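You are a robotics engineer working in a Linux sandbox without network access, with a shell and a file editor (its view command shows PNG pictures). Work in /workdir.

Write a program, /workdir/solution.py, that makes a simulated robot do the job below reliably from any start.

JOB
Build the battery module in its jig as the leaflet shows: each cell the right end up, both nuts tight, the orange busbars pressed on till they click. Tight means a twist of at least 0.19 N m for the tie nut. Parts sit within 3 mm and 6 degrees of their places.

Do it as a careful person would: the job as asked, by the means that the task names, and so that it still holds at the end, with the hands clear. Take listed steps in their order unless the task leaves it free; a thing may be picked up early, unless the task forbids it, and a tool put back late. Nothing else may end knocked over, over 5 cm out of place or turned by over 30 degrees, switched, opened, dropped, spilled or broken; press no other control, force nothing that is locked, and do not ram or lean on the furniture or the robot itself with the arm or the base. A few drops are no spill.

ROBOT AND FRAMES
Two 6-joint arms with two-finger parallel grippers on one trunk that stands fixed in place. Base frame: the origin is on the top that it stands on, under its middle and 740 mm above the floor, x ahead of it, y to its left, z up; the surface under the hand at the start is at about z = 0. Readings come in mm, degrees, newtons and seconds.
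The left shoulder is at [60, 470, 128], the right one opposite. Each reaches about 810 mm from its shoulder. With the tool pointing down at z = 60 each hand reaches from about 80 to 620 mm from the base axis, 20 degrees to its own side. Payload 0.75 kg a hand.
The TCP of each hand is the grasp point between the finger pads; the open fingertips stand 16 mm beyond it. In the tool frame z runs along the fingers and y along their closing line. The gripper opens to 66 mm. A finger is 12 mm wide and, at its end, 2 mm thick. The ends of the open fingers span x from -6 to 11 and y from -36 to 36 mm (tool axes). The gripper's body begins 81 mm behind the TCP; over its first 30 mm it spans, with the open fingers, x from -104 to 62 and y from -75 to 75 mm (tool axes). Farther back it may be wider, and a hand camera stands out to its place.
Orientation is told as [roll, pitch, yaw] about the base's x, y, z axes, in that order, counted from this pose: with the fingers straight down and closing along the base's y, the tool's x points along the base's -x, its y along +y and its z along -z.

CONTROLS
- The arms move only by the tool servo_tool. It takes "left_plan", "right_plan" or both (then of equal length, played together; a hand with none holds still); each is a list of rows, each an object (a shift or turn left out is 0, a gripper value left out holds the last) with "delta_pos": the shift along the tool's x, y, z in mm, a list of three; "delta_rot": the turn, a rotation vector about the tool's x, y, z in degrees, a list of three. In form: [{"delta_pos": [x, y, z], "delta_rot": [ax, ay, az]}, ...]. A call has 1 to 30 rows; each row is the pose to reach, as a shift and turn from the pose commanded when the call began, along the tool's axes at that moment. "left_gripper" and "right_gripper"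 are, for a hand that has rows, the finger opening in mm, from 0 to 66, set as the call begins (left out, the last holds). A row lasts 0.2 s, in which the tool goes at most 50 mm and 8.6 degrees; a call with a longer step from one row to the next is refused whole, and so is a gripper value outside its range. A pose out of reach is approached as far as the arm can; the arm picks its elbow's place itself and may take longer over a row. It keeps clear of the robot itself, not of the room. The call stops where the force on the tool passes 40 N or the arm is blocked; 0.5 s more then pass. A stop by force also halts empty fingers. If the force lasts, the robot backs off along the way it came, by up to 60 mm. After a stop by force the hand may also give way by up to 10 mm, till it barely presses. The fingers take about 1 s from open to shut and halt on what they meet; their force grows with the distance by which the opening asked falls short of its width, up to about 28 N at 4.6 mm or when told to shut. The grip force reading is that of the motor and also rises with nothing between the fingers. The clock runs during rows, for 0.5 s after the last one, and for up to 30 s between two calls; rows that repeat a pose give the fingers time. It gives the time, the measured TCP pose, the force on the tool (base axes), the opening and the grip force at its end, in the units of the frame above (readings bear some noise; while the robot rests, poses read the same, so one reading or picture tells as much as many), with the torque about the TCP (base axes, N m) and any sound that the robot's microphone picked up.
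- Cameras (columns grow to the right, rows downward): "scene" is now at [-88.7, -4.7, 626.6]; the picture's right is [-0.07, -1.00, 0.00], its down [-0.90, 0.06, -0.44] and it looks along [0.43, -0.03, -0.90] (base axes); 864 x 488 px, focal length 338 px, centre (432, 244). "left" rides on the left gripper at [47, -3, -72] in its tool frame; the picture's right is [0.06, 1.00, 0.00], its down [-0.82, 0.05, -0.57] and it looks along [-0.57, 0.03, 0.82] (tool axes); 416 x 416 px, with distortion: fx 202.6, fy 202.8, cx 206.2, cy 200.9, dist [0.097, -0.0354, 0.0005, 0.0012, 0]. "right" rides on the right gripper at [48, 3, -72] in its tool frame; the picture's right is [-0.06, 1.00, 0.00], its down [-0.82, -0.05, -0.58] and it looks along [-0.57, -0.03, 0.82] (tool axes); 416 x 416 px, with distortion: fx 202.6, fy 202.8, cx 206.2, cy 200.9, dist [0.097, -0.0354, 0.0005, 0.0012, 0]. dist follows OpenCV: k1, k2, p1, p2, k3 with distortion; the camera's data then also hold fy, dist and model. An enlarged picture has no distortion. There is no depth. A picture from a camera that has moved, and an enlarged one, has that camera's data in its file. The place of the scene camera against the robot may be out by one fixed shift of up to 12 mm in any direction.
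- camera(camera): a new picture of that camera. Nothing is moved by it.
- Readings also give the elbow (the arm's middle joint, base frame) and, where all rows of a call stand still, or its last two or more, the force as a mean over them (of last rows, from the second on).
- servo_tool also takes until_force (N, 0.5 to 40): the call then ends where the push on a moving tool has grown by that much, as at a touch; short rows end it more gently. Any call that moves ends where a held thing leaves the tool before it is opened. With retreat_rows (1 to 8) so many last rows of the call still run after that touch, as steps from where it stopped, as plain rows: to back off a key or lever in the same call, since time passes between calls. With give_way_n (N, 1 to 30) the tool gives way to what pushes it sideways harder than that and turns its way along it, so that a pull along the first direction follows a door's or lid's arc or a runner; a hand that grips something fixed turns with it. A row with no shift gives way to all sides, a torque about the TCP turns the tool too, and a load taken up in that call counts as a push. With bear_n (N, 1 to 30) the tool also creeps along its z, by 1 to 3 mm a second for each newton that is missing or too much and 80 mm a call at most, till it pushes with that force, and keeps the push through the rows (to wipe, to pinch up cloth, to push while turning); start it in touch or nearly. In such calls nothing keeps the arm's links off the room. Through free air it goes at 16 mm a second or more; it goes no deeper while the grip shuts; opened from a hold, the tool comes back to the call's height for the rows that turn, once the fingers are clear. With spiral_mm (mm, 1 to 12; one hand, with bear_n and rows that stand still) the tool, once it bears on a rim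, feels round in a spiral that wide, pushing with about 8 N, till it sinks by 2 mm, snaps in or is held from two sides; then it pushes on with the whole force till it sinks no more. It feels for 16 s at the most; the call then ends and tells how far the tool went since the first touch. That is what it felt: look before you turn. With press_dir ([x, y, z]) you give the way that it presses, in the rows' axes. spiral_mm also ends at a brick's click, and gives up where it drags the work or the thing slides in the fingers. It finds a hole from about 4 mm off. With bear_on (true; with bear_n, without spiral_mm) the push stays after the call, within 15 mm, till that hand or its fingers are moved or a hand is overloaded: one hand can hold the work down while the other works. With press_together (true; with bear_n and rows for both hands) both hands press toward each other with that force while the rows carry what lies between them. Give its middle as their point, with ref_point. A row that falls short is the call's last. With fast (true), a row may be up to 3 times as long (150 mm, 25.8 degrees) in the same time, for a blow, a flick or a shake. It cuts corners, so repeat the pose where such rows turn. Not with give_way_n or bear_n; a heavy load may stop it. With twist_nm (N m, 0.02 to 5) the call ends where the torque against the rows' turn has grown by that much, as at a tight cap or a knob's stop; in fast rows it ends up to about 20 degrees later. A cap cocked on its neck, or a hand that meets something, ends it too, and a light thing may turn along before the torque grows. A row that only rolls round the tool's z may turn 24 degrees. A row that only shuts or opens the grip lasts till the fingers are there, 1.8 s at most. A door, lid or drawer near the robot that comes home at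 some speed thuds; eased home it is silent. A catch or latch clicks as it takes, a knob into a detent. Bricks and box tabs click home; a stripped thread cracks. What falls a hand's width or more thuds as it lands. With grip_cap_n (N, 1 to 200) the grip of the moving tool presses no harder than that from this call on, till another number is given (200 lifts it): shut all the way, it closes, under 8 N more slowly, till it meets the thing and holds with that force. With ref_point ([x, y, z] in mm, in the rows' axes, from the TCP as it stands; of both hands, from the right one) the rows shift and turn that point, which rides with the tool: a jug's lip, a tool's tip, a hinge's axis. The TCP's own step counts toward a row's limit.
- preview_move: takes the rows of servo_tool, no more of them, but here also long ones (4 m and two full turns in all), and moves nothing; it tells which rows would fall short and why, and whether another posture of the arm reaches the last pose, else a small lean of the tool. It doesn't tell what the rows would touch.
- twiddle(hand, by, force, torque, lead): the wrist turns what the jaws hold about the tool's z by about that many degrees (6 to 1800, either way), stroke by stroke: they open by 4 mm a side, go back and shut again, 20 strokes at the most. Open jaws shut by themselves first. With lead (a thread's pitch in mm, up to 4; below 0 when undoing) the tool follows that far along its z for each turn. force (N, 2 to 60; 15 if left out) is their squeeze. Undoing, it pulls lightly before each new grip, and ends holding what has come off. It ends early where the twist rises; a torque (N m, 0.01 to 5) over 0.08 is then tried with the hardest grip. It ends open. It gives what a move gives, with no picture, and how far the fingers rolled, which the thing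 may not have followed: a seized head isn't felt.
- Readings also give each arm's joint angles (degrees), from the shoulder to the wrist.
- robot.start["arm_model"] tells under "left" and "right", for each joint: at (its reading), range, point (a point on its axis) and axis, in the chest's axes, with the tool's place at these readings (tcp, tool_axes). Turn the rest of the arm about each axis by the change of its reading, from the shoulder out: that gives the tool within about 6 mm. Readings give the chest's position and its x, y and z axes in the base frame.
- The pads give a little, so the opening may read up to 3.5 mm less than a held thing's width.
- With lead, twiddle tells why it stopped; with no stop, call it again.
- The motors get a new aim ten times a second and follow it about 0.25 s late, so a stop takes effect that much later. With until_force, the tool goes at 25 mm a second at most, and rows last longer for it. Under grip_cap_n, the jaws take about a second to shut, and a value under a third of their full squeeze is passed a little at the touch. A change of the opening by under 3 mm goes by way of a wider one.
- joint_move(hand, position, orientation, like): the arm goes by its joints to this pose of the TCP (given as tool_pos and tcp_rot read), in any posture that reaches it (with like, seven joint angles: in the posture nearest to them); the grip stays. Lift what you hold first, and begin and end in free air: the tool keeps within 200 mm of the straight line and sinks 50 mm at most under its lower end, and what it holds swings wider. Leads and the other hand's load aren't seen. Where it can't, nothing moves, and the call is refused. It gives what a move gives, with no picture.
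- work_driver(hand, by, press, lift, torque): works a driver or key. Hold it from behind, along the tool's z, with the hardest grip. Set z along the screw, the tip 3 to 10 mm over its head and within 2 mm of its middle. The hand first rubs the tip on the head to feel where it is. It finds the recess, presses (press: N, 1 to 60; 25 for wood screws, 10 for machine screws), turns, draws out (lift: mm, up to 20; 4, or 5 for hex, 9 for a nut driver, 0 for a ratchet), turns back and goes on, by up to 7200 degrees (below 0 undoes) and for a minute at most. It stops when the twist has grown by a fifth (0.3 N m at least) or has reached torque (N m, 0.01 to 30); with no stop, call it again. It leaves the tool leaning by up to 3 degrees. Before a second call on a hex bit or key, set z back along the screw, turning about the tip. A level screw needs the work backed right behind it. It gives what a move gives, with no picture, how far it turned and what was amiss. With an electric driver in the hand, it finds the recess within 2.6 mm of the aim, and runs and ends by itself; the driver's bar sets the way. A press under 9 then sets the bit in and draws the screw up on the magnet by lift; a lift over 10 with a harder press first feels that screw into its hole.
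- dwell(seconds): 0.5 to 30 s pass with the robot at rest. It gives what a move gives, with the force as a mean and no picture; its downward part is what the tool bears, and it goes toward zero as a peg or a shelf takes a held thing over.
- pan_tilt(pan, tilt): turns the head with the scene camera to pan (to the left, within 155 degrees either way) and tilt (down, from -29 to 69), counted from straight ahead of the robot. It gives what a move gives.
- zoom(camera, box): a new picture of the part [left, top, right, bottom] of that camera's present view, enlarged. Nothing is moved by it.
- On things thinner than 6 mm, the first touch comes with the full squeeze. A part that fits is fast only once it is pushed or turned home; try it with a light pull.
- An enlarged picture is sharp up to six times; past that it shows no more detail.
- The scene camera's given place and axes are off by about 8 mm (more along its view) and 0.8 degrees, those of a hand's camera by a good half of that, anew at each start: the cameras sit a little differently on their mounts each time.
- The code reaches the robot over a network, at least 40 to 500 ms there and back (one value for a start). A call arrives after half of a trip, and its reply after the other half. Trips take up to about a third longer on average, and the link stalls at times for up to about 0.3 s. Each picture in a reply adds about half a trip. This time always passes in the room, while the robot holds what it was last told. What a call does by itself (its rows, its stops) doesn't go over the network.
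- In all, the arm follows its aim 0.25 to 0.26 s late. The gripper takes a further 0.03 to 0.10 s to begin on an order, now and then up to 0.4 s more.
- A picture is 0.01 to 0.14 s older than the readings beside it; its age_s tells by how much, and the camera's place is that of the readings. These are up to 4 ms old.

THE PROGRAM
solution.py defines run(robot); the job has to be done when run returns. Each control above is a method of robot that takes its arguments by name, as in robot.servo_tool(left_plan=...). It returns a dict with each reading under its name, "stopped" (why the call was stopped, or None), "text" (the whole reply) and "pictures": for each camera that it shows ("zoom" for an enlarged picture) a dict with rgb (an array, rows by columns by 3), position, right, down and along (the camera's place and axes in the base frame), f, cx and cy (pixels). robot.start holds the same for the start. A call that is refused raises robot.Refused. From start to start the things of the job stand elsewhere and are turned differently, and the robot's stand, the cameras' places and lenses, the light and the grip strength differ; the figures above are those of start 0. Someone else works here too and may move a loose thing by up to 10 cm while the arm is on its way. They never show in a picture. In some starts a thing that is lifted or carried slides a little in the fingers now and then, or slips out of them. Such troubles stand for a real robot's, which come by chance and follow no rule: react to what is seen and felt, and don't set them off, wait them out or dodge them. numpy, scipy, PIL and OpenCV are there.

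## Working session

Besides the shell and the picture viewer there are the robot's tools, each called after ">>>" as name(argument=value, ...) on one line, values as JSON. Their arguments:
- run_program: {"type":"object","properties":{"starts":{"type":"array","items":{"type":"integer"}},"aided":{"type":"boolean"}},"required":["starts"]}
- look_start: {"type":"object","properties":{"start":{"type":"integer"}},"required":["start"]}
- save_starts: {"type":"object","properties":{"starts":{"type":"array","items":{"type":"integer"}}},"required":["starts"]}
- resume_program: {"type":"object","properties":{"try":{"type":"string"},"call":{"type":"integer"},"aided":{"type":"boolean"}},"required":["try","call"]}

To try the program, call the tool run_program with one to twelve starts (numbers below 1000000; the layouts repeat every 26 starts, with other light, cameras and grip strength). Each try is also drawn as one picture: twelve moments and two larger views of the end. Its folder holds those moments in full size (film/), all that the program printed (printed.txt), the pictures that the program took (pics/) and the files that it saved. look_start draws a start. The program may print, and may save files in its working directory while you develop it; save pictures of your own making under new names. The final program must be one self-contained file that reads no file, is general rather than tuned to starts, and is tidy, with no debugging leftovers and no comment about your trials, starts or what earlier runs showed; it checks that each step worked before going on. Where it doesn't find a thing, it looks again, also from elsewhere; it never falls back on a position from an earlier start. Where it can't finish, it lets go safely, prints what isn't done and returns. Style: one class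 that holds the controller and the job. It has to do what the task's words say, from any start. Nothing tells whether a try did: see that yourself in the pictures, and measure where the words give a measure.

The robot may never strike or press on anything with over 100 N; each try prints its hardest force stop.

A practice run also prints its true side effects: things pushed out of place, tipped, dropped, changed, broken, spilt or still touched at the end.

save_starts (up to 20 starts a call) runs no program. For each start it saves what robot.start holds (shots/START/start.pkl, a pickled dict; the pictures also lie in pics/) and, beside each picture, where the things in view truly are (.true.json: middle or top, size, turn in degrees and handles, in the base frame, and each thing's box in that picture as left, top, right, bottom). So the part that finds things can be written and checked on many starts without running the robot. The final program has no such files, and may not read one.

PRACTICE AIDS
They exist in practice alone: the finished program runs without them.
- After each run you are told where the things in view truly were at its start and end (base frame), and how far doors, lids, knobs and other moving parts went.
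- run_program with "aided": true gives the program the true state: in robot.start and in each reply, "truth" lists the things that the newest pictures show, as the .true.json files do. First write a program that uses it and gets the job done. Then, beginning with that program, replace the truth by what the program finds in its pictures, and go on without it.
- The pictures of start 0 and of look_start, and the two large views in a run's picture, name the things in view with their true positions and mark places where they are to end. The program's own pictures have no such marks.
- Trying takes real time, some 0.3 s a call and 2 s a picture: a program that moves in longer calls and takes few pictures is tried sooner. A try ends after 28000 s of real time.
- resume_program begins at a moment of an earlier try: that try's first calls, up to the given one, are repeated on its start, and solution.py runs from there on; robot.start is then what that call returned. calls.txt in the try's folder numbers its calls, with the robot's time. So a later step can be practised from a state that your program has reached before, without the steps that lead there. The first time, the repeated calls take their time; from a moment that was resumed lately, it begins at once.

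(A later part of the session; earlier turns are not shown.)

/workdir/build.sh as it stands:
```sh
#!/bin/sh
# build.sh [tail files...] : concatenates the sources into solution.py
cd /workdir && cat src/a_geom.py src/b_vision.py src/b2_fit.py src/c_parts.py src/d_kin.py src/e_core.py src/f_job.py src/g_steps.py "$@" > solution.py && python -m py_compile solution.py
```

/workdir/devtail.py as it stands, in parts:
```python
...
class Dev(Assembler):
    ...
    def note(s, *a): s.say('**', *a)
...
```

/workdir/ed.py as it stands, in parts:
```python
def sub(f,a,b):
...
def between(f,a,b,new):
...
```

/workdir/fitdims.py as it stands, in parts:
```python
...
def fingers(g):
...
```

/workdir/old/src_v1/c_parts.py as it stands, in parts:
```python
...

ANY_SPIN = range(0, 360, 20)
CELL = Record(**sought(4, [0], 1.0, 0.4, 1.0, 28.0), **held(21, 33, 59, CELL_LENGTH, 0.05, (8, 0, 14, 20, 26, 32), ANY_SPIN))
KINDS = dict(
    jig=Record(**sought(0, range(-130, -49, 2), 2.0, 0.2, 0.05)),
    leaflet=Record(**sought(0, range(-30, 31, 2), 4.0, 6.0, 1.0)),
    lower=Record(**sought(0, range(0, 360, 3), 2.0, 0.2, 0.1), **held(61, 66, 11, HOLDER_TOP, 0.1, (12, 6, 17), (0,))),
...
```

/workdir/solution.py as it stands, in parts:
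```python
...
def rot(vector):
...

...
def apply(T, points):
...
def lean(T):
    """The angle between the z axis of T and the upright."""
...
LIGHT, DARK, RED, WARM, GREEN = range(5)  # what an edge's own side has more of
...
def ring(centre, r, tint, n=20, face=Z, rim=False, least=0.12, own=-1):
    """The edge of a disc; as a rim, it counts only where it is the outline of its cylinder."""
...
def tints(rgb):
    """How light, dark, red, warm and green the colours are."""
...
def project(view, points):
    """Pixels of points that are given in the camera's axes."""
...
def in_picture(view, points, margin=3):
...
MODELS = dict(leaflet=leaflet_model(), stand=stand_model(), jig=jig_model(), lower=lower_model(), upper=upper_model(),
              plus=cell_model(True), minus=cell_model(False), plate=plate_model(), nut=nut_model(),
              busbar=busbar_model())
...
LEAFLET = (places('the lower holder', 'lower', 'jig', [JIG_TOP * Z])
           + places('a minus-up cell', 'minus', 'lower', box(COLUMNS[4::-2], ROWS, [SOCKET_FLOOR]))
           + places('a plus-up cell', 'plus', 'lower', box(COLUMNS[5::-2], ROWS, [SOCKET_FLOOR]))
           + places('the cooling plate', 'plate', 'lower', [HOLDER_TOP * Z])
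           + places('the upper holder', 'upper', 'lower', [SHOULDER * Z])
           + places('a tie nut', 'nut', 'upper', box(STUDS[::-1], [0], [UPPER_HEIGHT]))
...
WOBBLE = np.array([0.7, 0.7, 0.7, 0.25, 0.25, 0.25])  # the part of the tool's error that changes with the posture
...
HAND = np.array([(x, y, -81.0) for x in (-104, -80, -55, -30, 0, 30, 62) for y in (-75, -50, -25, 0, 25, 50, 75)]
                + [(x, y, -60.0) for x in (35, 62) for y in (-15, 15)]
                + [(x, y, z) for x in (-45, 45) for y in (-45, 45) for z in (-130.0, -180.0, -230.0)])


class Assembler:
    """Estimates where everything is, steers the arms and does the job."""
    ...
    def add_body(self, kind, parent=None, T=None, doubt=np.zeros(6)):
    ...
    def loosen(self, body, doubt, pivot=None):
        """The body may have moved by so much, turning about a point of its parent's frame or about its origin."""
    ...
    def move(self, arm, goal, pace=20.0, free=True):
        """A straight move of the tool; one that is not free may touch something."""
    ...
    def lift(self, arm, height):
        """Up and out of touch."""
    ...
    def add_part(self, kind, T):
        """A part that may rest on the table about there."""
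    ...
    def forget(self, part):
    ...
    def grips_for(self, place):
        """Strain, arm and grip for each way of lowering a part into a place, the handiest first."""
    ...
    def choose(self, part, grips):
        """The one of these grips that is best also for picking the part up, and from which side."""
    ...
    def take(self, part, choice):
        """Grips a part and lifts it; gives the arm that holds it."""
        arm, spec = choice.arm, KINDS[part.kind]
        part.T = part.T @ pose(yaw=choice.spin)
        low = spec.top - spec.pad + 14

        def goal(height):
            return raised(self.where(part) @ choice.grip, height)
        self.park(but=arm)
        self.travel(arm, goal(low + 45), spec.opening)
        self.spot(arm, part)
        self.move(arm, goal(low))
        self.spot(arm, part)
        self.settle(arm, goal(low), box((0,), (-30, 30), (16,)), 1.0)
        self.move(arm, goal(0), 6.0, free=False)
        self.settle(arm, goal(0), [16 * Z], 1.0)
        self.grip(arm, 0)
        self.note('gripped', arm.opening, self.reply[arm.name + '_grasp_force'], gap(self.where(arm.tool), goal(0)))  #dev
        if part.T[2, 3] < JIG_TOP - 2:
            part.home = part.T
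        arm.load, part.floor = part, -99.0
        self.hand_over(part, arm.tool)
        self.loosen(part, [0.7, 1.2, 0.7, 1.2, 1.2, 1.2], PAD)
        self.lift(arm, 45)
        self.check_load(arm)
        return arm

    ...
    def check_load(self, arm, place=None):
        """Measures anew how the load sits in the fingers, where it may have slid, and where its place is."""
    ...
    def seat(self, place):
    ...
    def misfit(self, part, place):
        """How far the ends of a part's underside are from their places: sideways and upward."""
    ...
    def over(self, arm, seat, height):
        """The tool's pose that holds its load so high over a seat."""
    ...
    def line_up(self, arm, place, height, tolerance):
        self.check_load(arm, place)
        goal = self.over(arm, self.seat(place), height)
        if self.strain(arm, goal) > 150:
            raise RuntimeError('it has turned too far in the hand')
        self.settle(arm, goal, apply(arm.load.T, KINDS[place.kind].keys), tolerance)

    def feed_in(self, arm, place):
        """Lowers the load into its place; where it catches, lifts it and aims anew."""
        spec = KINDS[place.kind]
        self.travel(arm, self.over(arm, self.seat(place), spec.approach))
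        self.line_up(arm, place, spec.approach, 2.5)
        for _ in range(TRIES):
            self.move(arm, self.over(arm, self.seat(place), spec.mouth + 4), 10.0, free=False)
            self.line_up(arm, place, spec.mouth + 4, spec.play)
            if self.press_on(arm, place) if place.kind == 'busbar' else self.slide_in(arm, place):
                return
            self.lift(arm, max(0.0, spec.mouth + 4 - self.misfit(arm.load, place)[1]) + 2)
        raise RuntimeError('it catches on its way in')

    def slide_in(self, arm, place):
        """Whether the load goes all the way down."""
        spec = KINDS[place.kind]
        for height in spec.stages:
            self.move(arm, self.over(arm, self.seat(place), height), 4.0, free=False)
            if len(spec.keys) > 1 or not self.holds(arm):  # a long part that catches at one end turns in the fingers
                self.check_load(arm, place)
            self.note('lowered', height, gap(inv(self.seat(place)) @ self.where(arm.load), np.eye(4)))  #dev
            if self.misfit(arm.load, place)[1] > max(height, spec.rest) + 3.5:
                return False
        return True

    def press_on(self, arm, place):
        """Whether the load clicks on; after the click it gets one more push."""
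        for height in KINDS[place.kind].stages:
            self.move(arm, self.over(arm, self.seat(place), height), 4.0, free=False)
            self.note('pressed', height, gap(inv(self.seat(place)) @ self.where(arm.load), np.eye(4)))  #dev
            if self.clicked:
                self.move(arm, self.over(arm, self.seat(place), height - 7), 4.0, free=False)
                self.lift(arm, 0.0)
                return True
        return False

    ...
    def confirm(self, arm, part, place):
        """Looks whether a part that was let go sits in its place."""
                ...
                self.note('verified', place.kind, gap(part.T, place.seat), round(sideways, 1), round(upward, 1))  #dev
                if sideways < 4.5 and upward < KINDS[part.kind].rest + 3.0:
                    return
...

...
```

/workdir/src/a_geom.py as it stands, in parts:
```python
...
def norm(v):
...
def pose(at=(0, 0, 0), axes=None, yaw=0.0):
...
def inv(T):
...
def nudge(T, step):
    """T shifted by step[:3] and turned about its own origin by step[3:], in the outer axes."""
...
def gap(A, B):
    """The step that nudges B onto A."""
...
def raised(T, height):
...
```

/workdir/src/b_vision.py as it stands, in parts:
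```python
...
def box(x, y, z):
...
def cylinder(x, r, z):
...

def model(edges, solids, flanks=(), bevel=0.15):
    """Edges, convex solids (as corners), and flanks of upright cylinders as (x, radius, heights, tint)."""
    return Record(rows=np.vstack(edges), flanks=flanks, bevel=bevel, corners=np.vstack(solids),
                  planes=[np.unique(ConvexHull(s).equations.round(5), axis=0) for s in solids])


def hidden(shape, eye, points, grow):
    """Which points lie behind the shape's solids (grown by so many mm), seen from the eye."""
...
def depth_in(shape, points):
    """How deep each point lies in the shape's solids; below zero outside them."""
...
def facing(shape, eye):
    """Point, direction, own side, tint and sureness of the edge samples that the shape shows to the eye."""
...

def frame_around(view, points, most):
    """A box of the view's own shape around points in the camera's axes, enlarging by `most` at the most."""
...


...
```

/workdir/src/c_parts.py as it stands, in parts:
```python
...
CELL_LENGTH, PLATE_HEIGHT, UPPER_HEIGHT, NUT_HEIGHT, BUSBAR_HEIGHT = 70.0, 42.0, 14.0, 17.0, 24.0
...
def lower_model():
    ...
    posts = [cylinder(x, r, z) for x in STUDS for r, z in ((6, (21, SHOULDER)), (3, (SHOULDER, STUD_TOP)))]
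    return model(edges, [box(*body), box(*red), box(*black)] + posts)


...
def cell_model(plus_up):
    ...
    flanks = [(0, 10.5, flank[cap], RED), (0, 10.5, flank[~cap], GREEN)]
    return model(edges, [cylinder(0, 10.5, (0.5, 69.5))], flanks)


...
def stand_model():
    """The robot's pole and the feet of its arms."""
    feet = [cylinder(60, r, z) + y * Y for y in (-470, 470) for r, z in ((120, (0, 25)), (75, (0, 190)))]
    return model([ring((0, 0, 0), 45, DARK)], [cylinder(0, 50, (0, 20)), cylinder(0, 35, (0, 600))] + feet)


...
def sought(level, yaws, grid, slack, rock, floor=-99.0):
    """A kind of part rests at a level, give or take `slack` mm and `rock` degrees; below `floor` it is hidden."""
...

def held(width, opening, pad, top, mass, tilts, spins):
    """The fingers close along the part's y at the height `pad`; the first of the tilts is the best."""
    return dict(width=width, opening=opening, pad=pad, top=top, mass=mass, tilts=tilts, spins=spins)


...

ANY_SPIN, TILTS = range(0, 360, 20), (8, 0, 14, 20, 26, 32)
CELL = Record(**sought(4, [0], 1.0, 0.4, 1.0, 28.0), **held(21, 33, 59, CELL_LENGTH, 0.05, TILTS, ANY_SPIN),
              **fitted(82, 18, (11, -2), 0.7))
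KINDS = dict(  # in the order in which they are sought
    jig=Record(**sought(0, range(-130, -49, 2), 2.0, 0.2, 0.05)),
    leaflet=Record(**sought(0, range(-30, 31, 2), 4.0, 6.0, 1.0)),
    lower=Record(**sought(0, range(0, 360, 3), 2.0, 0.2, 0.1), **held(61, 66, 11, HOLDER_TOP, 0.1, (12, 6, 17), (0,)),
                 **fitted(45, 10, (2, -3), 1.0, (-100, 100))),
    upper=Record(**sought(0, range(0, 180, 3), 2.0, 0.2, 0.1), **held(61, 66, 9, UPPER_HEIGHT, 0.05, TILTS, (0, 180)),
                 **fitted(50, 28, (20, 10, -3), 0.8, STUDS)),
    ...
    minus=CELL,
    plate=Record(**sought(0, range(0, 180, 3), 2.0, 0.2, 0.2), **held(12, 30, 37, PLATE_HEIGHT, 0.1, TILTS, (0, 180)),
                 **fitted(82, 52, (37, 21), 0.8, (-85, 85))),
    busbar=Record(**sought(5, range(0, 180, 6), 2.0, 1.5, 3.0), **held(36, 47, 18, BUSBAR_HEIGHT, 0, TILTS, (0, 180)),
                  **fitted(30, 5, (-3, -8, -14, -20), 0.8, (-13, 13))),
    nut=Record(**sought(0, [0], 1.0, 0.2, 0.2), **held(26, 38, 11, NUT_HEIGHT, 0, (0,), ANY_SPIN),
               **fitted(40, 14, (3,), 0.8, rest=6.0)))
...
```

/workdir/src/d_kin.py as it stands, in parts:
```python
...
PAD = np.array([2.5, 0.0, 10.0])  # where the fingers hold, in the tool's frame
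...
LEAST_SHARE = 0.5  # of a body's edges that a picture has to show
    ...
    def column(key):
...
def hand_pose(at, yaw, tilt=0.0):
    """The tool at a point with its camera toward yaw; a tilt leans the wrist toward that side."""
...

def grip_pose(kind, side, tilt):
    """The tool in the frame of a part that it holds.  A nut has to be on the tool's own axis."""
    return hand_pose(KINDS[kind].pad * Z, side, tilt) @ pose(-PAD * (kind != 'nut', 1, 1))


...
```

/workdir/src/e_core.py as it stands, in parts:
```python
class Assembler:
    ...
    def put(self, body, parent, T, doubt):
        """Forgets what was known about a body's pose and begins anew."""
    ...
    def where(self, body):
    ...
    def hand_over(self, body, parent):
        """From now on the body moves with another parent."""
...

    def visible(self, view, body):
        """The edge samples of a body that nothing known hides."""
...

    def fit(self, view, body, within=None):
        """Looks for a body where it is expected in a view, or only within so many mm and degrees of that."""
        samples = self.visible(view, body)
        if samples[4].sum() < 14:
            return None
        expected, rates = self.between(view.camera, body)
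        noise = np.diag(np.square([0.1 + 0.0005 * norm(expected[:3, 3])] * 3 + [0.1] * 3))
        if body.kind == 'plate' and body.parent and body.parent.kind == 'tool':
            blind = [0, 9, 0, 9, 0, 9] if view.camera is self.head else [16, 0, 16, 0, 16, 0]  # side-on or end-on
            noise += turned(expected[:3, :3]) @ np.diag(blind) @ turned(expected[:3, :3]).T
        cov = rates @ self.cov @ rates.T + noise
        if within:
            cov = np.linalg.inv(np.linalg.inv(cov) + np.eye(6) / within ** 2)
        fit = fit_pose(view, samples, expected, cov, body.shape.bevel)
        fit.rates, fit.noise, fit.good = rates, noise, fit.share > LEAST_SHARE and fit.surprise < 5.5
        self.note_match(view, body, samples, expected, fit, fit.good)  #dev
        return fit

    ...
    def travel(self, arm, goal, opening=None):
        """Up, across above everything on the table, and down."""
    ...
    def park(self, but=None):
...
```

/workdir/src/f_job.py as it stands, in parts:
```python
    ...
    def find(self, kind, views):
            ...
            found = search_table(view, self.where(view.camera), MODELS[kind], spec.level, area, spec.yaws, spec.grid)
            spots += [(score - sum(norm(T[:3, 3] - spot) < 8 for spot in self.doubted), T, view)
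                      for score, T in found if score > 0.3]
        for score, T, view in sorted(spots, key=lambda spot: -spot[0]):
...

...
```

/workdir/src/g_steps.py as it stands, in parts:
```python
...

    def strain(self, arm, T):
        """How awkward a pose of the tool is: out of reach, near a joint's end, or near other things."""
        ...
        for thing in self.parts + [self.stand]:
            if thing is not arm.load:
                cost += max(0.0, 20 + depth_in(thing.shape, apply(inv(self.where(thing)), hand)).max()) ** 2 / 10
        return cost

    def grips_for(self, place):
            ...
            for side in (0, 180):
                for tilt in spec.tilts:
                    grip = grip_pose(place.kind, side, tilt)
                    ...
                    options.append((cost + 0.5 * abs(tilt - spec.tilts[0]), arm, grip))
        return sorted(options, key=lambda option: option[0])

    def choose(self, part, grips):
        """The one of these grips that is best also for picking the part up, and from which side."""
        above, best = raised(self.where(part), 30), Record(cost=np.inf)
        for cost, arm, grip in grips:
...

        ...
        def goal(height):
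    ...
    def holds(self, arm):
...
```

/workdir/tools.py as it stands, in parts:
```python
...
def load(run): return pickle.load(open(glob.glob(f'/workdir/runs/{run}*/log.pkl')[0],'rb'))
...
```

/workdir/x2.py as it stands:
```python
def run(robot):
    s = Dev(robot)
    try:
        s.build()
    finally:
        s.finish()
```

View /workdir/pics/m.png

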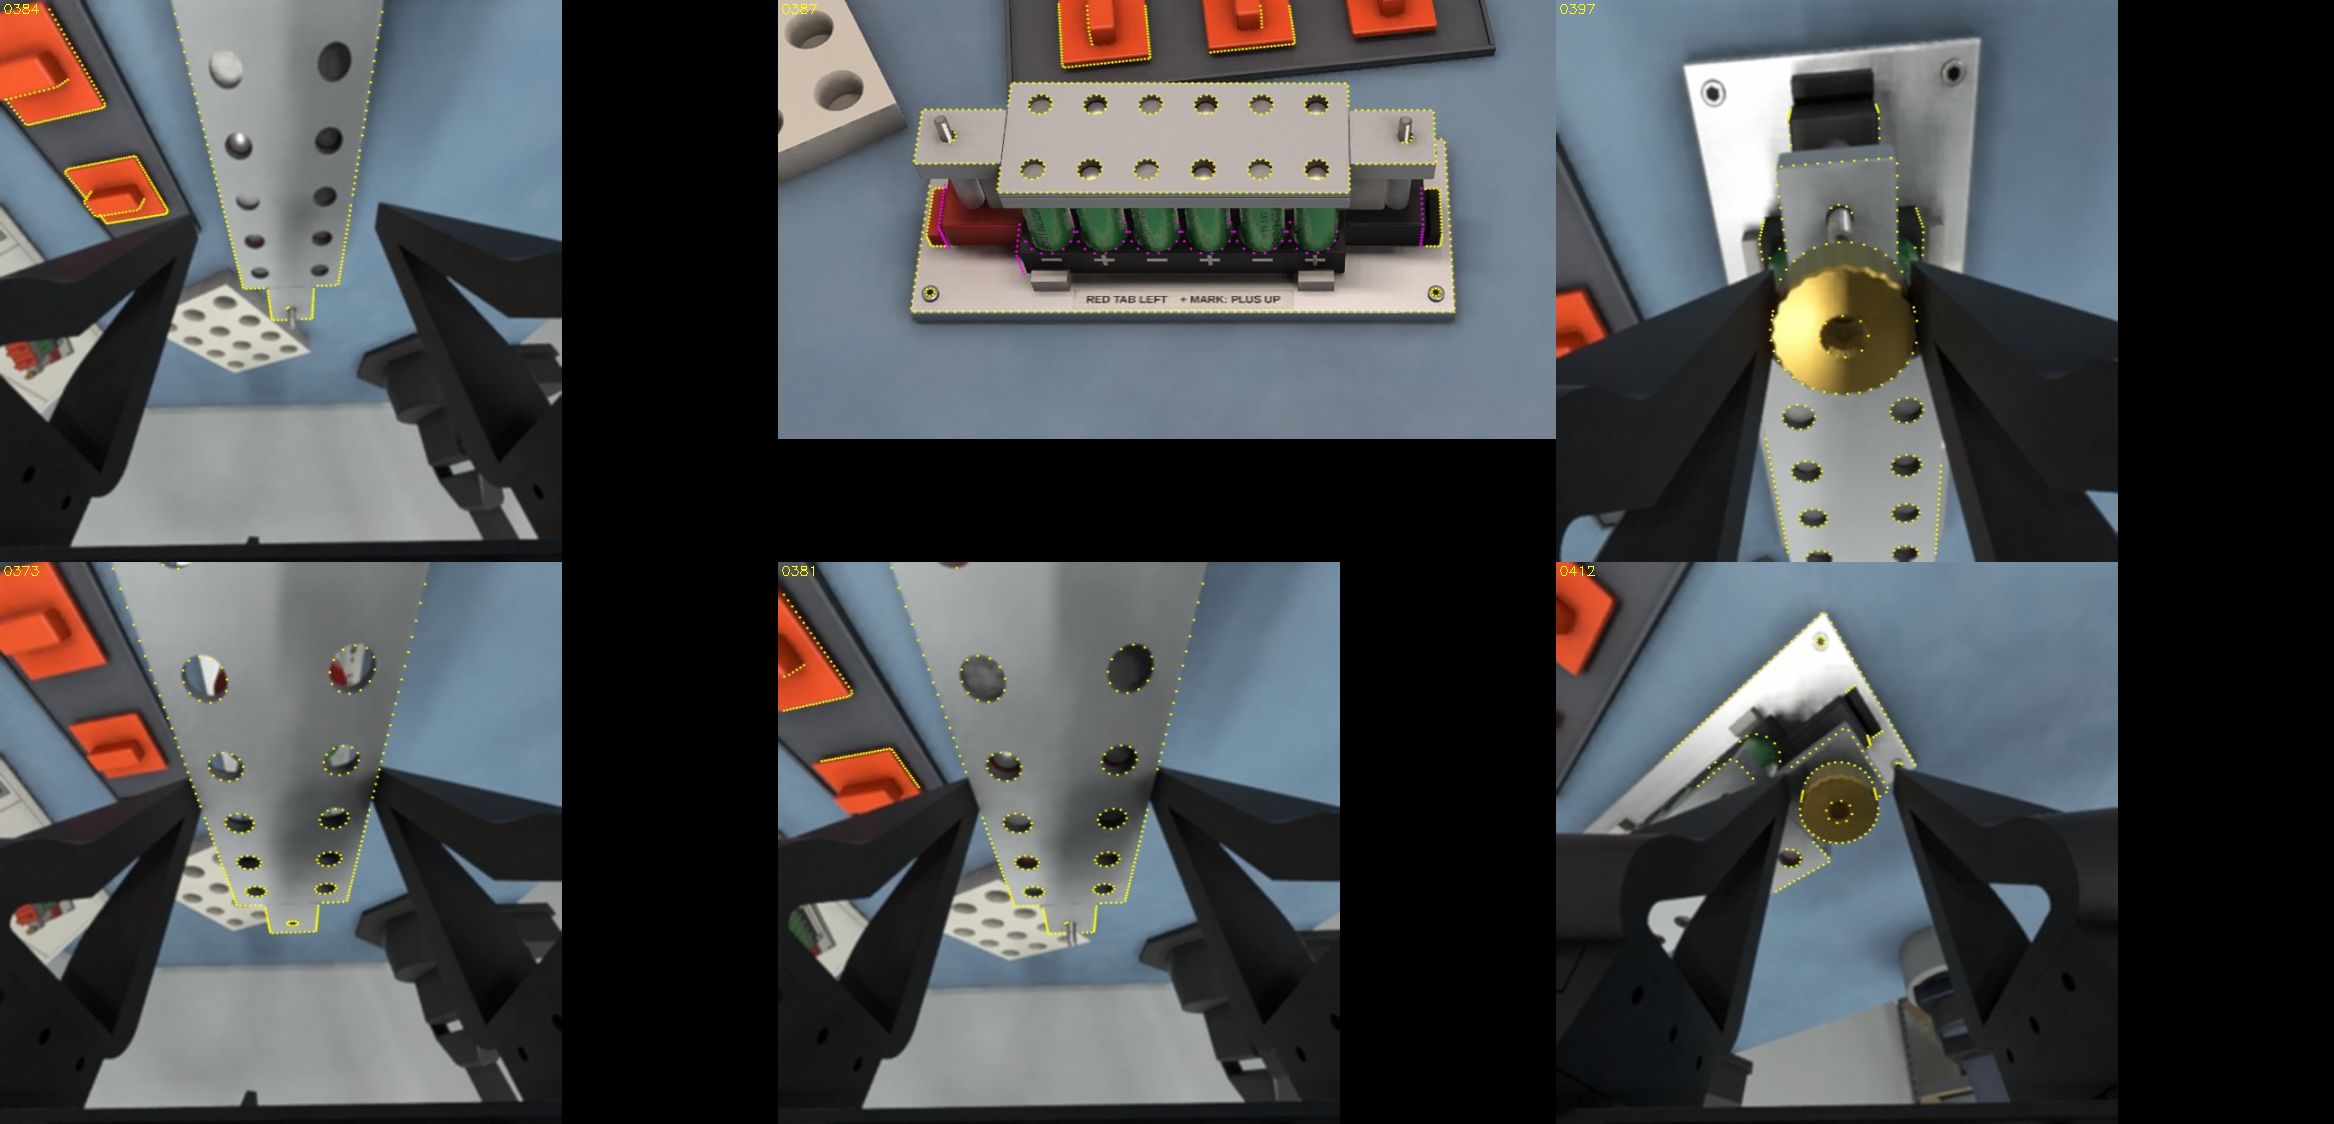

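```bash
cd /workdir; cat > t24.py <<'E'
import pickle,sys,glob,numpy as np,cv2
from solution import *
np.set_printoptions(precision=2,suppress=True,linewidth=190)
tab=np.array([(x,y,21.) for x in (84,90,96,116) for y in (-11,-5,5,11)])
cap=ring((0,0,69.5),7.5,0,12)[:,:3]
R={}
for f in sorted(glob.glob('runs/029_start[356]')+glob.glob('runs/012_*')):
    d=pickle.load(open(f+'/dev.pkl','rb'))
    for v in d['views']:
        im=None
        for m in v['matches']:
            if not m['found'] or m['kind'] not in('lower','plus','minus'): continue
            if im is None: im=tints(cv2.imdecode(v['im'],1)[:,:,::-1].astype(np.float32)); view=Record(f=v['f'],centre=v['centre'],size=np.array(im.shape[1::-1]))
            for name,P in ([('red',tab*(-1,1,1)),('black',tab)] if m['kind']=='lower' else [(m['kind'],cap)]):
                p=apply(m['T'],P); ok=in_picture(view,p)
                if ok.sum()<4: continue
                u=np.rint(project(view,p[ok])).astype(int)
                R.setdefault((name,v['cam']=='scene'),[]).append((np.median(im[u[:,1],u[:,0],RED]),f[5:],v['n']))
for k,x in R.items():
    a=np.array([y[0] for y in x]); print(k,len(a),np.percentile(a,[0,1,5,25,50,75,95,99,100]))
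E
python t24.py
```

```text
('minus', True) 151 [-0.05 -0.05 -0.04 -0.02  0.    0.02  0.08  0.14  0.15]
('red', False) 162 [-0.4  -0.18 -0.03  0.02  0.55  0.81  0.98  1.03  1.03]
('minus', False) 679 [-0.45 -0.13 -0.08 -0.02  0.    0.01  0.03  0.04  0.09]
('plus', False) 647 [0.33 0.54 0.66 0.8  0.93 1.03 1.1  1.13 1.16]
('black', False) 286 [-0.45 -0.43 -0.33 -0.03  0.    0.02  0.48  0.79  0.93]
('plus', True) 79 [0.92 0.92 0.97 1.05 1.11 1.14 1.16 1.18 1.21]
('red', True) 9 [0.54 0.55 0.6  0.82 0.88 0.89 0.98 1.   1.01]
('black', True) 9 [0.01 0.01 0.01 0.01 0.06 0.06 0.06 0.06 0.06]
```

```bash
cd /workdir; cp -r src old/src_v2; cat ed.py; cat > e1.py <<'E'
from ed import *
A,B,C,D,Ec,F,G=['src/'+n+'.py' for n in ('a_geom','b_vision','c_parts','d_kin','e_core','f_job','g_steps')]
sub(B,'''def model(edges, solids, flanks=(), bevel=0.15):
    """Edges, convex solids (as corners), and flanks of upright cylinders as (x, radius, heights, tint)."""
    return Record(rows=np.vstack(edges), flanks=flanks, bevel=bevel, corners=np.vstack(solids),''','''def model(edges, solids, flanks=(), marks=(), bevel=0.15):
    """Edges, convex solids (as corners), flanks of upright cylinders as (x, radius, heights, tint),
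    and marks that tell its ends apart, as (points, whether they are red)."""
    return Record(rows=np.vstack(edges), flanks=flanks, marks=marks, bevel=bevel, corners=np.vstack(solids),''')
sub(B,'''def frame_around(''','''def looks_red(view, points):
    u = np.clip(np.rint(project(view, points)).astype(int), 0, view.size - 1)
    return np.median(view.tints[u[:, 1], u[:, 0], RED]) > 0.35


def frame_around(''')
sub(C,'''    return model(edges, [box(*body), box(*red), box(*black)] + posts)''','''    tab = box((84, 90, 96, 116), (-11, -5, 5, 11), (21,))
    marks = [(tab * (-1, 1, 1), True), (tab, False)]
    return model(edges, [box(*body), box(*red), box(*black)] + posts, marks=marks)''')
sub(C,'''(0.5, 69.5))], flanks)''','''(0.5, 69.5))], flanks, [(cylinder(0, 7.5, (69.5,)), plus_up)])''')
sub(C,'''    feet = [cylinder(60, r, z) + y * Y for y in (-470, 470) for r, z in ((120, (0, 25)), (75, (0, 190)))]
''','''    cone = np.vstack([cylinder(60, 120, (0, 30)), cylinder(60, 72, (150, 190))])
    feet = [cone + y * Y for y in (-470, 470)]
''')
sub(C,'''def held(width, opening, pad, top, mass, tilts, spins):
    """The fingers close along the part's y at the height `pad`; the first of the tilts is the best."""
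    return dict(width=width, opening=opening, pad=pad, top=top, mass=mass, tilts=tilts, spins=spins)''','''def held(width, opening, pad, top, mass, grips, spins):
    """The fingers close along the part's y at the height `pad`.

    A grip is a tilt of the hand and a shift from the part's middle, both toward the camera; the first is the best.
    """
    return dict(width=width, opening=opening, pad=pad, top=top, mass=mass, grips=grips, spins=spins)''')
sub(C,'''ANY_SPIN, TILTS = range(0, 360, 20), (8, 0, 14, 20, 26, 32)
CELL = Record(**sought(4, [0], 1.0, 0.4, 1.0, 28.0), **held(21, 33, 59, CELL_LENGTH, 0.05, TILTS, ANY_SPIN),''','''ANY_SPIN = range(0, 360, 20)
CENTRED = [(tilt, 0) for tilt in (8, 0, 14, 20, 26, 32)]
ANYWHERE = [(tilt, shift) for shift in (0, -25, 25) for tilt, _ in CENTRED]
BETWEEN_POSTS = [(12, 0), (6, 0), (17, 0), (12, -20), (12, -35), (22, -35), (6, 18), (0, 30), (-8, 38)]
CELL = Record(**sought(4, [0], 1.0, 0.4, 1.0, 28.0), **held(21, 33, 59, CELL_LENGTH, 0.05, CENTRED, ANY_SPIN),''')
sub(C,'''0.1, (12, 6, 17), (0,)),''','''0.1, BETWEEN_POSTS, (0,)),''')
sub(C,'''UPPER_HEIGHT, 0.05, TILTS,''','''UPPER_HEIGHT, 0.05, ANYWHERE,''')
sub(C,'''PLATE_HEIGHT, 0.1, TILTS,''','''PLATE_HEIGHT, 0.1, ANYWHERE,''')
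sub(C,'''BUSBAR_HEIGHT, 0, TILTS,''','''BUSBAR_HEIGHT, 0, CENTRED,''')
sub(C,'''NUT_HEIGHT, 0, (0,), ANY_SPIN)''','''NUT_HEIGHT, 0, [(0, 0)], ANY_SPIN)''')
sub(D,'''def grip_pose(kind, side, tilt):
    """The tool in the frame of a part that it holds.  A nut has to be on the tool's own axis."""
    return hand_pose(KINDS[kind].pad * Z, side, tilt) @ pose(-PAD * (kind != 'nut', 1, 1))''','''def grip_pose(kind, side, tilt=0.0, shift=0.0):
    """The tool in the frame of a part that it holds.  A nut has to be on the tool's own axis."""
    return pose(yaw=side) @ hand_pose((shift, 0, KINDS[kind].pad), 0, tilt) @ pose(-PAD * (kind != 'nut', 1, 1))''')
between(Ec,'''    def visible(self, view, body):''','''    def fit(self''','''    def in_sight(self, view, body, points):
        """Which of a body's points are in a view, with nothing else that is known in front of them."""
        camera, points = self.where(view.camera), apply(self.where(body), points)
        shown = in_picture(view, apply(inv(camera), points)) & (points[:, 2] > body.floor)
        for other in self.parts + [arm.fingers for arm in self.arms]:
            if other is not body and shown.any():
                inward = inv(self.where(other))
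                eye, ends = apply(inward, camera[:3, 3]), apply(inward, points[shown])
                if other.kind == body.kind == 'busbar':  # an edge does not show against the same colour either
                    ends = 2 * ends - eye
                shown[shown] = ~hidden(other.shape, eye, ends, 1.0)
        return shown

    def has_marks(self, view, body, T):
        """Whether a body that lies at T in the camera's axes has its colours at the right ends."""
        for points, red in body.shape.marks:
            points = points[self.in_sight(view, body, points) & ~hidden(body.shape, inv(T)[:3, 3], points, -0.6)]
            if len(points) > 3 and looks_red(view, apply(T, points)) != red:
                return False
        return True

''')
sub(Ec,'''        samples = self.visible(view, body)
        if samples[4].sum() < 14:
            return None
        expected, rates = self.between(view.camera, body)
''','''        expected, rates = self.between(view.camera, body)
        samples = facing(body.shape, inv(expected)[:3, 3])
        shown = self.in_sight(view, body, samples[0])
        if body.kind == 'plate' and body.parent and body.parent is view.camera.parent:  # seen end-on
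            shown &= abs(samples[1][:, 0]) > 0.7
        samples = [column[shown] for column in samples]
        if samples[4].sum() < 14:
            return None
''')
sub(Ec,'''        fit.rates, fit.noise, fit.good = rates, noise, fit.share > LEAST_SHARE and fit.surprise < 5.5
''','''        fit.rates, fit.noise = rates, noise
        fit.good = fit.share > LEAST_SHARE and fit.surprise < 5.5 and self.has_marks(view, body, nudge(expected, fit.step))
''')
sub(F,'''            spots += [(score - sum(norm(T[:3, 3] - spot) < 8 for spot in self.doubted), T, view)
''','''            if kind == 'lower':  # only their colours tell its ends apart
                found += [(score, T @ pose(yaw=180)) for score, T in found]
            spots += [(score - sum(norm(T[:3, 3] - spot) < 8 for spot in self.doubted), T, view)
''')
sub(G,'''    def strain(self, arm, T):''','''    def strain(self, arm, T, but=None):''')
sub(G,'''            if thing is not arm.load:
                cost += max(0.0, 20 + depth_in(thing.shape, apply(inv(self.where(thing)), hand)).max()) ** 2 / 10
''','''            if thing is not arm.load and thing is not but:
                cost += max(0.0, 20 + depth_in(thing.shape, apply(inv(self.where(thing)), hand)).max()) ** 2 / 10
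''')
between(G,'''                for tilt in spec.tilts:''','''        return sorted(options''','''                for tilt, shift in spec.grips:
                    grip = grip_pose(place.kind, side, tilt, shift)
                    cost = max(self.strain(arm, raised(seat, height) @ grip) for height in (0, spec.mouth + 15))
                    options.append((cost + 0.5 * abs(tilt - spec.grips[0][0]) + 0.3 * abs(shift), arm, grip))
''')
between(G,'''        above, best = raised(self.where(part), 30), Record(cost=np.inf)''','''        self.note('choice\'''','''        best = Record(cost=np.inf)
        for cost, arm, grip in grips:
            for spin in KINDS[part.kind].spins if cost < best.cost - 3 else ():
                T = self.where(part) @ pose(yaw=spin) @ grip
                total = cost + self.strain(arm, T, part) + 10 * sum(norm(gap(T, failed)) < 15 for failed in self.tried)
                if total < best.cost:
                    total = max(total, cost + self.strain(arm, raised(T, 50), part))
                if total < best.cost:
                    best = Record(cost=total, arm=arm, grip=grip, spin=spin)
''')
sub(G,'''        self.park(but=arm)
        self.travel(arm, goal(low + 45), spec.opening)
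''','''        self.tried.append(goal(0))
        self.park(but=arm)
        self.travel(arm, goal(low + 45), spec.opening)
''')
sub(Ec,'''        self.parts, self.spare, self.doubted = [], [], []''','''        self.parts, self.spare, self.doubted, self.tried = [], [], [], []''')
sub(G,'''        self.grip(arm, min(66.0, KINDS[part.kind].width + (4 if part.kind == 'plate' else 6)))
        self.hand_over(part, parent)
''','''        self.hand_over(part, parent)
        self.grip(arm, min(66.0, KINDS[part.kind].width + (4 if part.kind == 'plate' else 6)))
''')
sub(G,'''        self.built[place.kind], self.placed = self.placed, None
''','''        if place.kind == 'upper':  # the studs leave it no play
            self.put(self.placed, self.placed.parent, place.seat @ pose(yaw=180 * (self.placed.T[0, 0] < 0)), np.zeros(6))
        self.built[place.kind], self.placed, self.tried = self.placed, None, []
''')
E
python e1.py; grep -n "grip_pose(" src/*.py
```

```text
def sub(f,a,b):
    f='/workdir/'+(f if '.' in f else 'src/'+f+'.py'); s=open(f).read(); assert s.count(a)>=1,(f,a); open(f,'w').write(s.replace(a,b))
def between(f,a,b,new):
    f='/workdir/'+(f if '.' in f else 'src/'+f+'.py'); s=open(f).read(); i=s.index(a); j=s.index(b,i) if b else len(s); open(f,'w').write(s[:i]+new+s[j:])
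src/d_kin.py:123:def grip_pose(kind, side, tilt=0.0, shift=0.0):
src/g_steps.py:23:                    grip = grip_pose(place.kind, side, tilt, shift)
src/g_steps.py:50:            far = [(0.0, arm, grip_pose(part.kind, 0, 20)) for arm in self.arms]
src/g_steps.py:210:        grip = grip_pose('nut', behind + STROKE / 2 - heading(self.seat(place)[:3, 0]), 0)
```

```bash
cd /workdir; cat > e2.py <<'E'
from ed import *
A,B,C,D,Ec,F,G=['src/'+n+'.py' for n in ('a_geom','b_vision','c_parts','d_kin','e_core','f_job','g_steps')]
sub(G,'''        arm.load, part.floor = part, -99.0
''','''        arm.load, part.floor, part.grip = part, -99.0, choice.grip
''')
sub(G,'''        if self.strain(arm, goal) > 150:''','''        if lean(arm.load.grip @ arm.load.T) > 15 or self.strain(arm, goal) > 150:''')
between(G,'''    def feed_in(self''','''    def press_on(''','''    def feed_in(self, arm, place):
        """Lowers the load into its place; where it catches, lifts it and aims anew, and then a little aside."""
        spec = KINDS[place.kind]
        self.travel(arm, self.over(arm, self.seat(place), spec.approach))
        self.line_up(arm, place, spec.approach, 2.5)
        for aside in (0 * X, 0 * X, X, -X, Y, -Y):
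            aim = Record(kind=place.kind, on=place.on, seat=place.seat @ pose(aside))
            self.move(arm, self.over(arm, self.seat(aim), spec.mouth + 4), 10.0, free=False)
            self.line_up(arm, aim, spec.mouth + 4, spec.play)
            if self.press_on(arm, aim) if place.kind == 'busbar' else self.slide_in(arm, aim):
                return
            self.lift(arm, max(0.0, spec.mouth + 4 - self.misfit(arm.load, place)[1]) + 2)
            self.loosen(arm.tool, WOBBLE)
        raise RuntimeError('it catches on its way in')

    def slide_in(self, arm, place):
        """Whether the load goes all the way down; one that catches may slide or turn in the fingers."""
        spec = KINDS[place.kind]
        for height in spec.stages:
            self.move(arm, self.over(arm, self.seat(place), height), 4.0, free=False)
            self.check_load(arm, place)
            self.note('lowered', height, gap(inv(self.seat(place)) @ self.where(arm.load), np.eye(4)))  #dev
            if self.misfit(arm.load, place)[1] > max(height, spec.rest) + 3.5 or lean(self.where(arm.load)) > 7:
                return False
        return True

''')
sub(G,'''                if sideways < 4.5 and upward < KINDS[part.kind].rest + 3.0:''','''                if sideways < 4.5 and upward < KINDS[part.kind].rest + 3.0 and lean(part.T) < 7:''')
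E
python e2.py; ./build.sh devtail.py x2.py; cat > t25.py <<'E'
# offline check of grip choices for the big parts
import pickle,sys,json,glob
from solution import *
import __main__; 
class R: pass
for st in range(13):
    r=R(); r.start=pickle.load(open(f'shots/{st}/start.pkl','rb')); r.Refused=Exception
    s=Assembler(r); s.note=lambda *a:print(st,*a)
    T=json.load(open(glob.glob(f'shots/{st}/pics/*scene*.true.json')[0]))['things']
    for jx,jy in((290,65),):
        s.parts=[]; s.built={}
        s.built['jig']=s.add_part('jig',pose((jx,jy,0),yaw=-90)); s.built['lower']=s.add_body('lower',s.built['jig'],pose(10*Z))
        for t in T:
            k={'lower':'lower','upper':'upper','cooli':'plate'}.get(t['name'][:5])
            if k:
                p=s.add_part(k,pose((*t['centre'][:2],0),yaw=t['yaw'])); pl=[p for p in LEAFLET if p.kind==k][0]
                s.choose(p,s.grips_for(pl)); s.forget(p)
E
time python t25.py
```

```text
0 choice lower right 1.2 0.5 0 [ -0.37   0.    21.3   18.82  -0.   179.01]
0 choice plate left 2.0 0.7 180 [ 1.08 -0.   47.25 -0.   -8.   -0.  ]
0 choice upper right 7.2 0.7 0 [ -0.01   0.    19.31  21.94  -0.   178.66]
1 choice lower right 0.8 0.5 0 [ -0.37   0.    21.3   18.82  -0.   179.01]
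1 choice plate left 0.7 0.7 0 [ 1.08 -0.   47.25 -0.   -8.   -0.  ]
1 choice upper right 7.5 0.7 180 [ -0.01   0.    19.31  21.94  -0.   178.66]
2 choice lower right 5.3 0.5 0 [ -0.37   0.    21.3   18.82  -0.   179.01]
2 choice plate left 2.3 0.7 180 [ 1.08 -0.   47.25 -0.   -8.   -0.  ]
2 choice upper right 5.8 0.7 180 [ -0.01   0.    19.31  21.94  -0.   178.66]
3 choice lower right 3.7 0.5 0 [ -0.37   0.    21.3   18.82  -0.   179.01]
3 choice plate left 5.4 0.7 0 [ 1.08 -0.   47.25 -0.   -8.   -0.  ]
3 choice upper right 7.5 0.7 0 [ -0.01   0.    19.31  21.94  -0.   178.66]
4 choice lower right 38.8 0.5 0 [-35.37   0.    21.3   18.82  -0.   179.01]
4 choice plate left 1.4 0.7 180 [ 1.08 -0.   47.25 -0.   -8.   -0.  ]
4 choice upper right 7.5 0.7 0 [ -0.01   0.    19.31  21.94  -0.   178.66]
5 choice lower right 6.6 0.5 0 [  0.53  -0.    21.29  26.61  -0.   178.02]
5 choice plate left 1.5 0.7 180 [ 1.08 -0.   47.25 -0.   -8.   -0.  ]
5 choice upper right 7.3 0.7 0 [ -0.01   0.    19.31  21.94  -0.   178.66]
6 choice lower right 106.3 0.5 0 [  0.53  -0.    21.29  26.61  -0.   178.02]
6 choice plate left 3.6 0.7 0 [ 1.08 -0.   47.25 -0.   -8.   -0.  ]
6 choice upper right 7.3 0.7 0 [ -0.01   0.    19.31  21.94  -0.   178.66]
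7 choice lower right 2.9 0.5 0 [ -0.37   0.    21.3   18.82  -0.   179.01]
7 choice plate left 18.3 0.7 180 [27.5 -0.  47.   0.   0.  -0. ]
7 choice upper right 7.2 0.7 0 [ -0.01   0.    19.31  21.94  -0.   178.66]
8 choice lower right 41.5 0.5 0 [-35.37   0.    21.3   18.82  -0.   179.01]
8 choice plate left 2.6 0.7 0 [ 1.08 -0.   47.25 -0.   -8.   -0.  ]
8 choice upper right 7.4 0.7 0 [ -0.01   0.    19.31  21.94  -0.   178.66]
9 choice lower right 4.6 0.5 0 [ -0.37   0.    21.3   18.82  -0.   179.01]
9 choice plate left 13.6 0.7 0 [ -2.14   0.    47.08  -0.   -26.    -0.  ]
9 choice upper right 7.6 0.7 0 [ -0.01   0.    19.31  21.94  -0.   178.66]
10 choice lower right 10.6 0.5 0 [  0.53  -0.    21.29  26.61  -0.   178.02]
10 choice plate left 3.8 0.7 180 [ 1.08 -0.   47.25 -0.   -8.   -0.  ]
10 choice upper right 7.2 0.7 0 [ -0.01   0.    19.31  21.94  -0.   178.66]
11 choice lower right 3.0 0.5 0 [ -0.37   0.    21.3   18.82  -0.   179.01]
11 choice plate left 1.8 0.7 180 [ 1.08 -0.   47.25 -0.   -8.   -0.  ]
11 choice upper right 7.8 0.7 0 [ -0.01   0.    19.31  21.94  -0.   178.66]
12 choice lower right 21.0 0.5 0 [-35.37   0.    21.3   18.82  -0.   179.01]
12 choice plate left 0.7 0.7 0 [ 1.08 -0.   47.25 -0.   -8.   -0.  ]
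12 choice upper right 7.5 0.7 0 [ -0.01   0.    19.31  21.94  -0.   178.66]
real	0m15.276s
user	0m15.259s
sys	0m0.124s
```

```bash
cd /workdir; cat > e3.py <<'E'
from ed import *
A,B,C,D,Ec,F,G=['src/'+n+'.py' for n in ('a_geom','b_vision','c_parts','d_kin','e_core','f_job','g_steps')]
sub(C,'''    cone = np.vstack([cylinder(60, 120, (0, 30)), cylinder(60, 72, (150, 190))])
    feet = [cone + y * Y for y in (-470, 470)]
''','''    feet = [cylinder(60, r, (0, z)) + y * Y for y in (-470, 470) for r, z in ((120, 20), (100, 66), (66, 190))]
''')
sub(D,'''                + [(x, y, -60.0) for x in (35, 62) for y in (-15, 15)]
''','''                + [(x, y, -60.0) for x in (35, 62) for y in (-15, 15)]
                + [(x, y, -38.0) for x in (-27, 33) for y in (-60, 60)]
''')
E
python e3.py; ./build.sh devtail.py x2.py; python t25.py | grep -E 'lower|plate'; cat > t26.py <<'E'
import pickle,re
from solution import *
out=pickle.load(open('runs/032_start6/scan.pkl','rb')); rs=260-5*np.arange(26); last=None
for az,z,tilt,rel,t in out:
    if (az,z,tilt)!=last: print('\n',az,z,tilt,end=': '); last=(az,z,tilt)
    m=re.search(r'row[s]? (\d+)',t)
    if not m or 'body' not in t: print('  .',end=' '); continue
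    r=rs[int(m.group(1))-4]; T=hand_pose(np.array([60,-470,z])+rot(az*Z)[:,0]*r,az+180+rel,tilt)
    print('%3d'%(20+depth_in(MODELS['stand'],apply(T,HAND)).max()),end=' ')
E
python t26.py
```

```text
0 choice lower right 1.2 0.5 0 [ -0.37   0.    21.3   18.82  -0.   179.01]
0 choice plate left 2.0 0.7 180 [ 1.08 -0.   47.25 -0.   -8.   -0.  ]
1 choice lower right 0.8 0.5 0 [ -0.37   0.    21.3   18.82  -0.   179.01]
1 choice plate left 0.7 0.7 0 [ 1.08 -0.   47.25 -0.   -8.   -0.  ]
2 choice lower right 5.3 0.5 0 [ -0.37   0.    21.3   18.82  -0.   179.01]
2 choice plate left 2.3 0.7 180 [ 1.08 -0.   47.25 -0.   -8.   -0.  ]
3 choice lower right 3.7 0.5 0 [ -0.37   0.    21.3   18.82  -0.   179.01]
3 choice plate left 5.4 0.7 0 [ 1.08 -0.   47.25 -0.   -8.   -0.  ]
4 choice lower right 2.3 0.5 0 [ -0.37   0.    21.3   18.82  -0.   179.01]
4 choice plate left 1.4 0.7 180 [ 1.08 -0.   47.25 -0.   -8.   -0.  ]
5 choice lower right 3.1 0.5 0 [ -0.37   0.    21.3   18.82  -0.   179.01]
5 choice plate left 1.5 0.7 180 [ 1.08 -0.   47.25 -0.   -8.   -0.  ]
6 choice lower right 28.8 0.5 0 [ 16.56   0.    21.21   9.42  -0.   179.75]
6 choice plate left 3.6 0.7 0 [ 1.08 -0.   47.25 -0.   -8.   -0.  ]
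7 choice lower right 2.9 0.5 0 [ -0.37   0.    21.3   18.82  -0.   179.01]
7 choice plate left 18.3 0.7 180 [27.5 -0.  47.   0.   0.  -0. ]
8 choice lower right 9.4 0.5 0 [ -1.44   0.    21.21   9.42  -0.   179.75]
8 choice plate left 2.6 0.7 0 [ 1.08 -0.   47.25 -0.   -8.   -0.  ]
9 choice lower right 1.7 0.5 0 [ -0.37   0.    21.3   18.82  -0.   179.01]
9 choice plate left 13.6 0.7 0 [ -2.14   0.    47.08  -0.   -26.    -0.  ]
10 choice lower right 3.6 0.5 0 [ -0.37   0.    21.3   18.82  -0.   179.01]
10 choice plate left 3.8 0.7 180 [ 1.08 -0.   47.25 -0.   -8.   -0.  ]
11 choice lower right 3.0 0.5 0 [ -0.37   0.    21.3   18.82  -0.   179.01]
11 choice plate left 1.8 0.7 180 [ 1.08 -0.   47.25 -0.   -8.   -0.  ]
12 choice lower right 2.1 0.5 0 [ -0.37   0.    21.3   18.82  -0.   179.01]
12 choice plate left 0.7 0.7 0 [ 1.08 -0.   47.25 -0.   -8.   -0.  ]

 20 21 0:  53   8   4  15  25   .  14  10   5  11  62 
 20 21 14:  44  16   5  10  17  12  17   9   8  20  47 
 20 21 28:   .  20   1  22  24   7  29  22   7  26   . 
 20 70 10:  42  29   5  24   .   .  33  24   4  28   . 
 60 21 0:  65  18   8  18  14   .  27  22   8  13   . 
 60 21 14:   .  25  10  21  15  15  15  16  10  17   . 
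 60 21 28:   .  34  13  22  29  13  22  22   3  20   . 
 60 70 10:   .  37   7  25  37   .   .  30   2  28   . 
 100 21 0:  53  11  10  15  27   .  17  15   .   .   . 
 100 21 14:  43  16  -1   9  12   7  17   5   .   .   . 
 100 21 28:   .  21   2  22  25   9  24  22   .   .   . 
 100 70 10:  42  25   4  24   .   .  33  20   .   .   . 
```

```bash
cd /workdir; sed -i 's/((120, 20), (100, 66), (66, 190))/((120, 20), (108, 70), (70, 190))/' src/c_parts.py; ./build.sh devtail.py x2.py; python t25.py | grep -E '^(4|6|8|7) .*(lower|plate)'
```

```text
4 choice lower right 3.8 0.5 0 [ -0.37   0.    21.3   18.82  -0.   179.01]
4 choice plate left 1.4 0.7 180 [ 1.08 -0.   47.25 -0.   -8.   -0.  ]
6 choice lower right 52.7 0.5 0 [ 27.5   0.   21.    0.    0.  180. ]
6 choice plate left 3.6 0.7 0 [ 1.08 -0.   47.25 -0.   -8.   -0.  ]
7 choice lower right 2.9 0.5 0 [ -0.37   0.    21.3   18.82  -0.   179.01]
7 choice plate left 18.3 0.7 180 [27.5 -0.  47.   0.   0.  -0. ]
8 choice lower right 10.6 0.5 0 [-20.37   0.    21.3   18.82  -0.   179.01]
8 choice plate left 2.6 0.7 0 [ 1.08 -0.   47.25 -0.   -8.   -0.  ]
```

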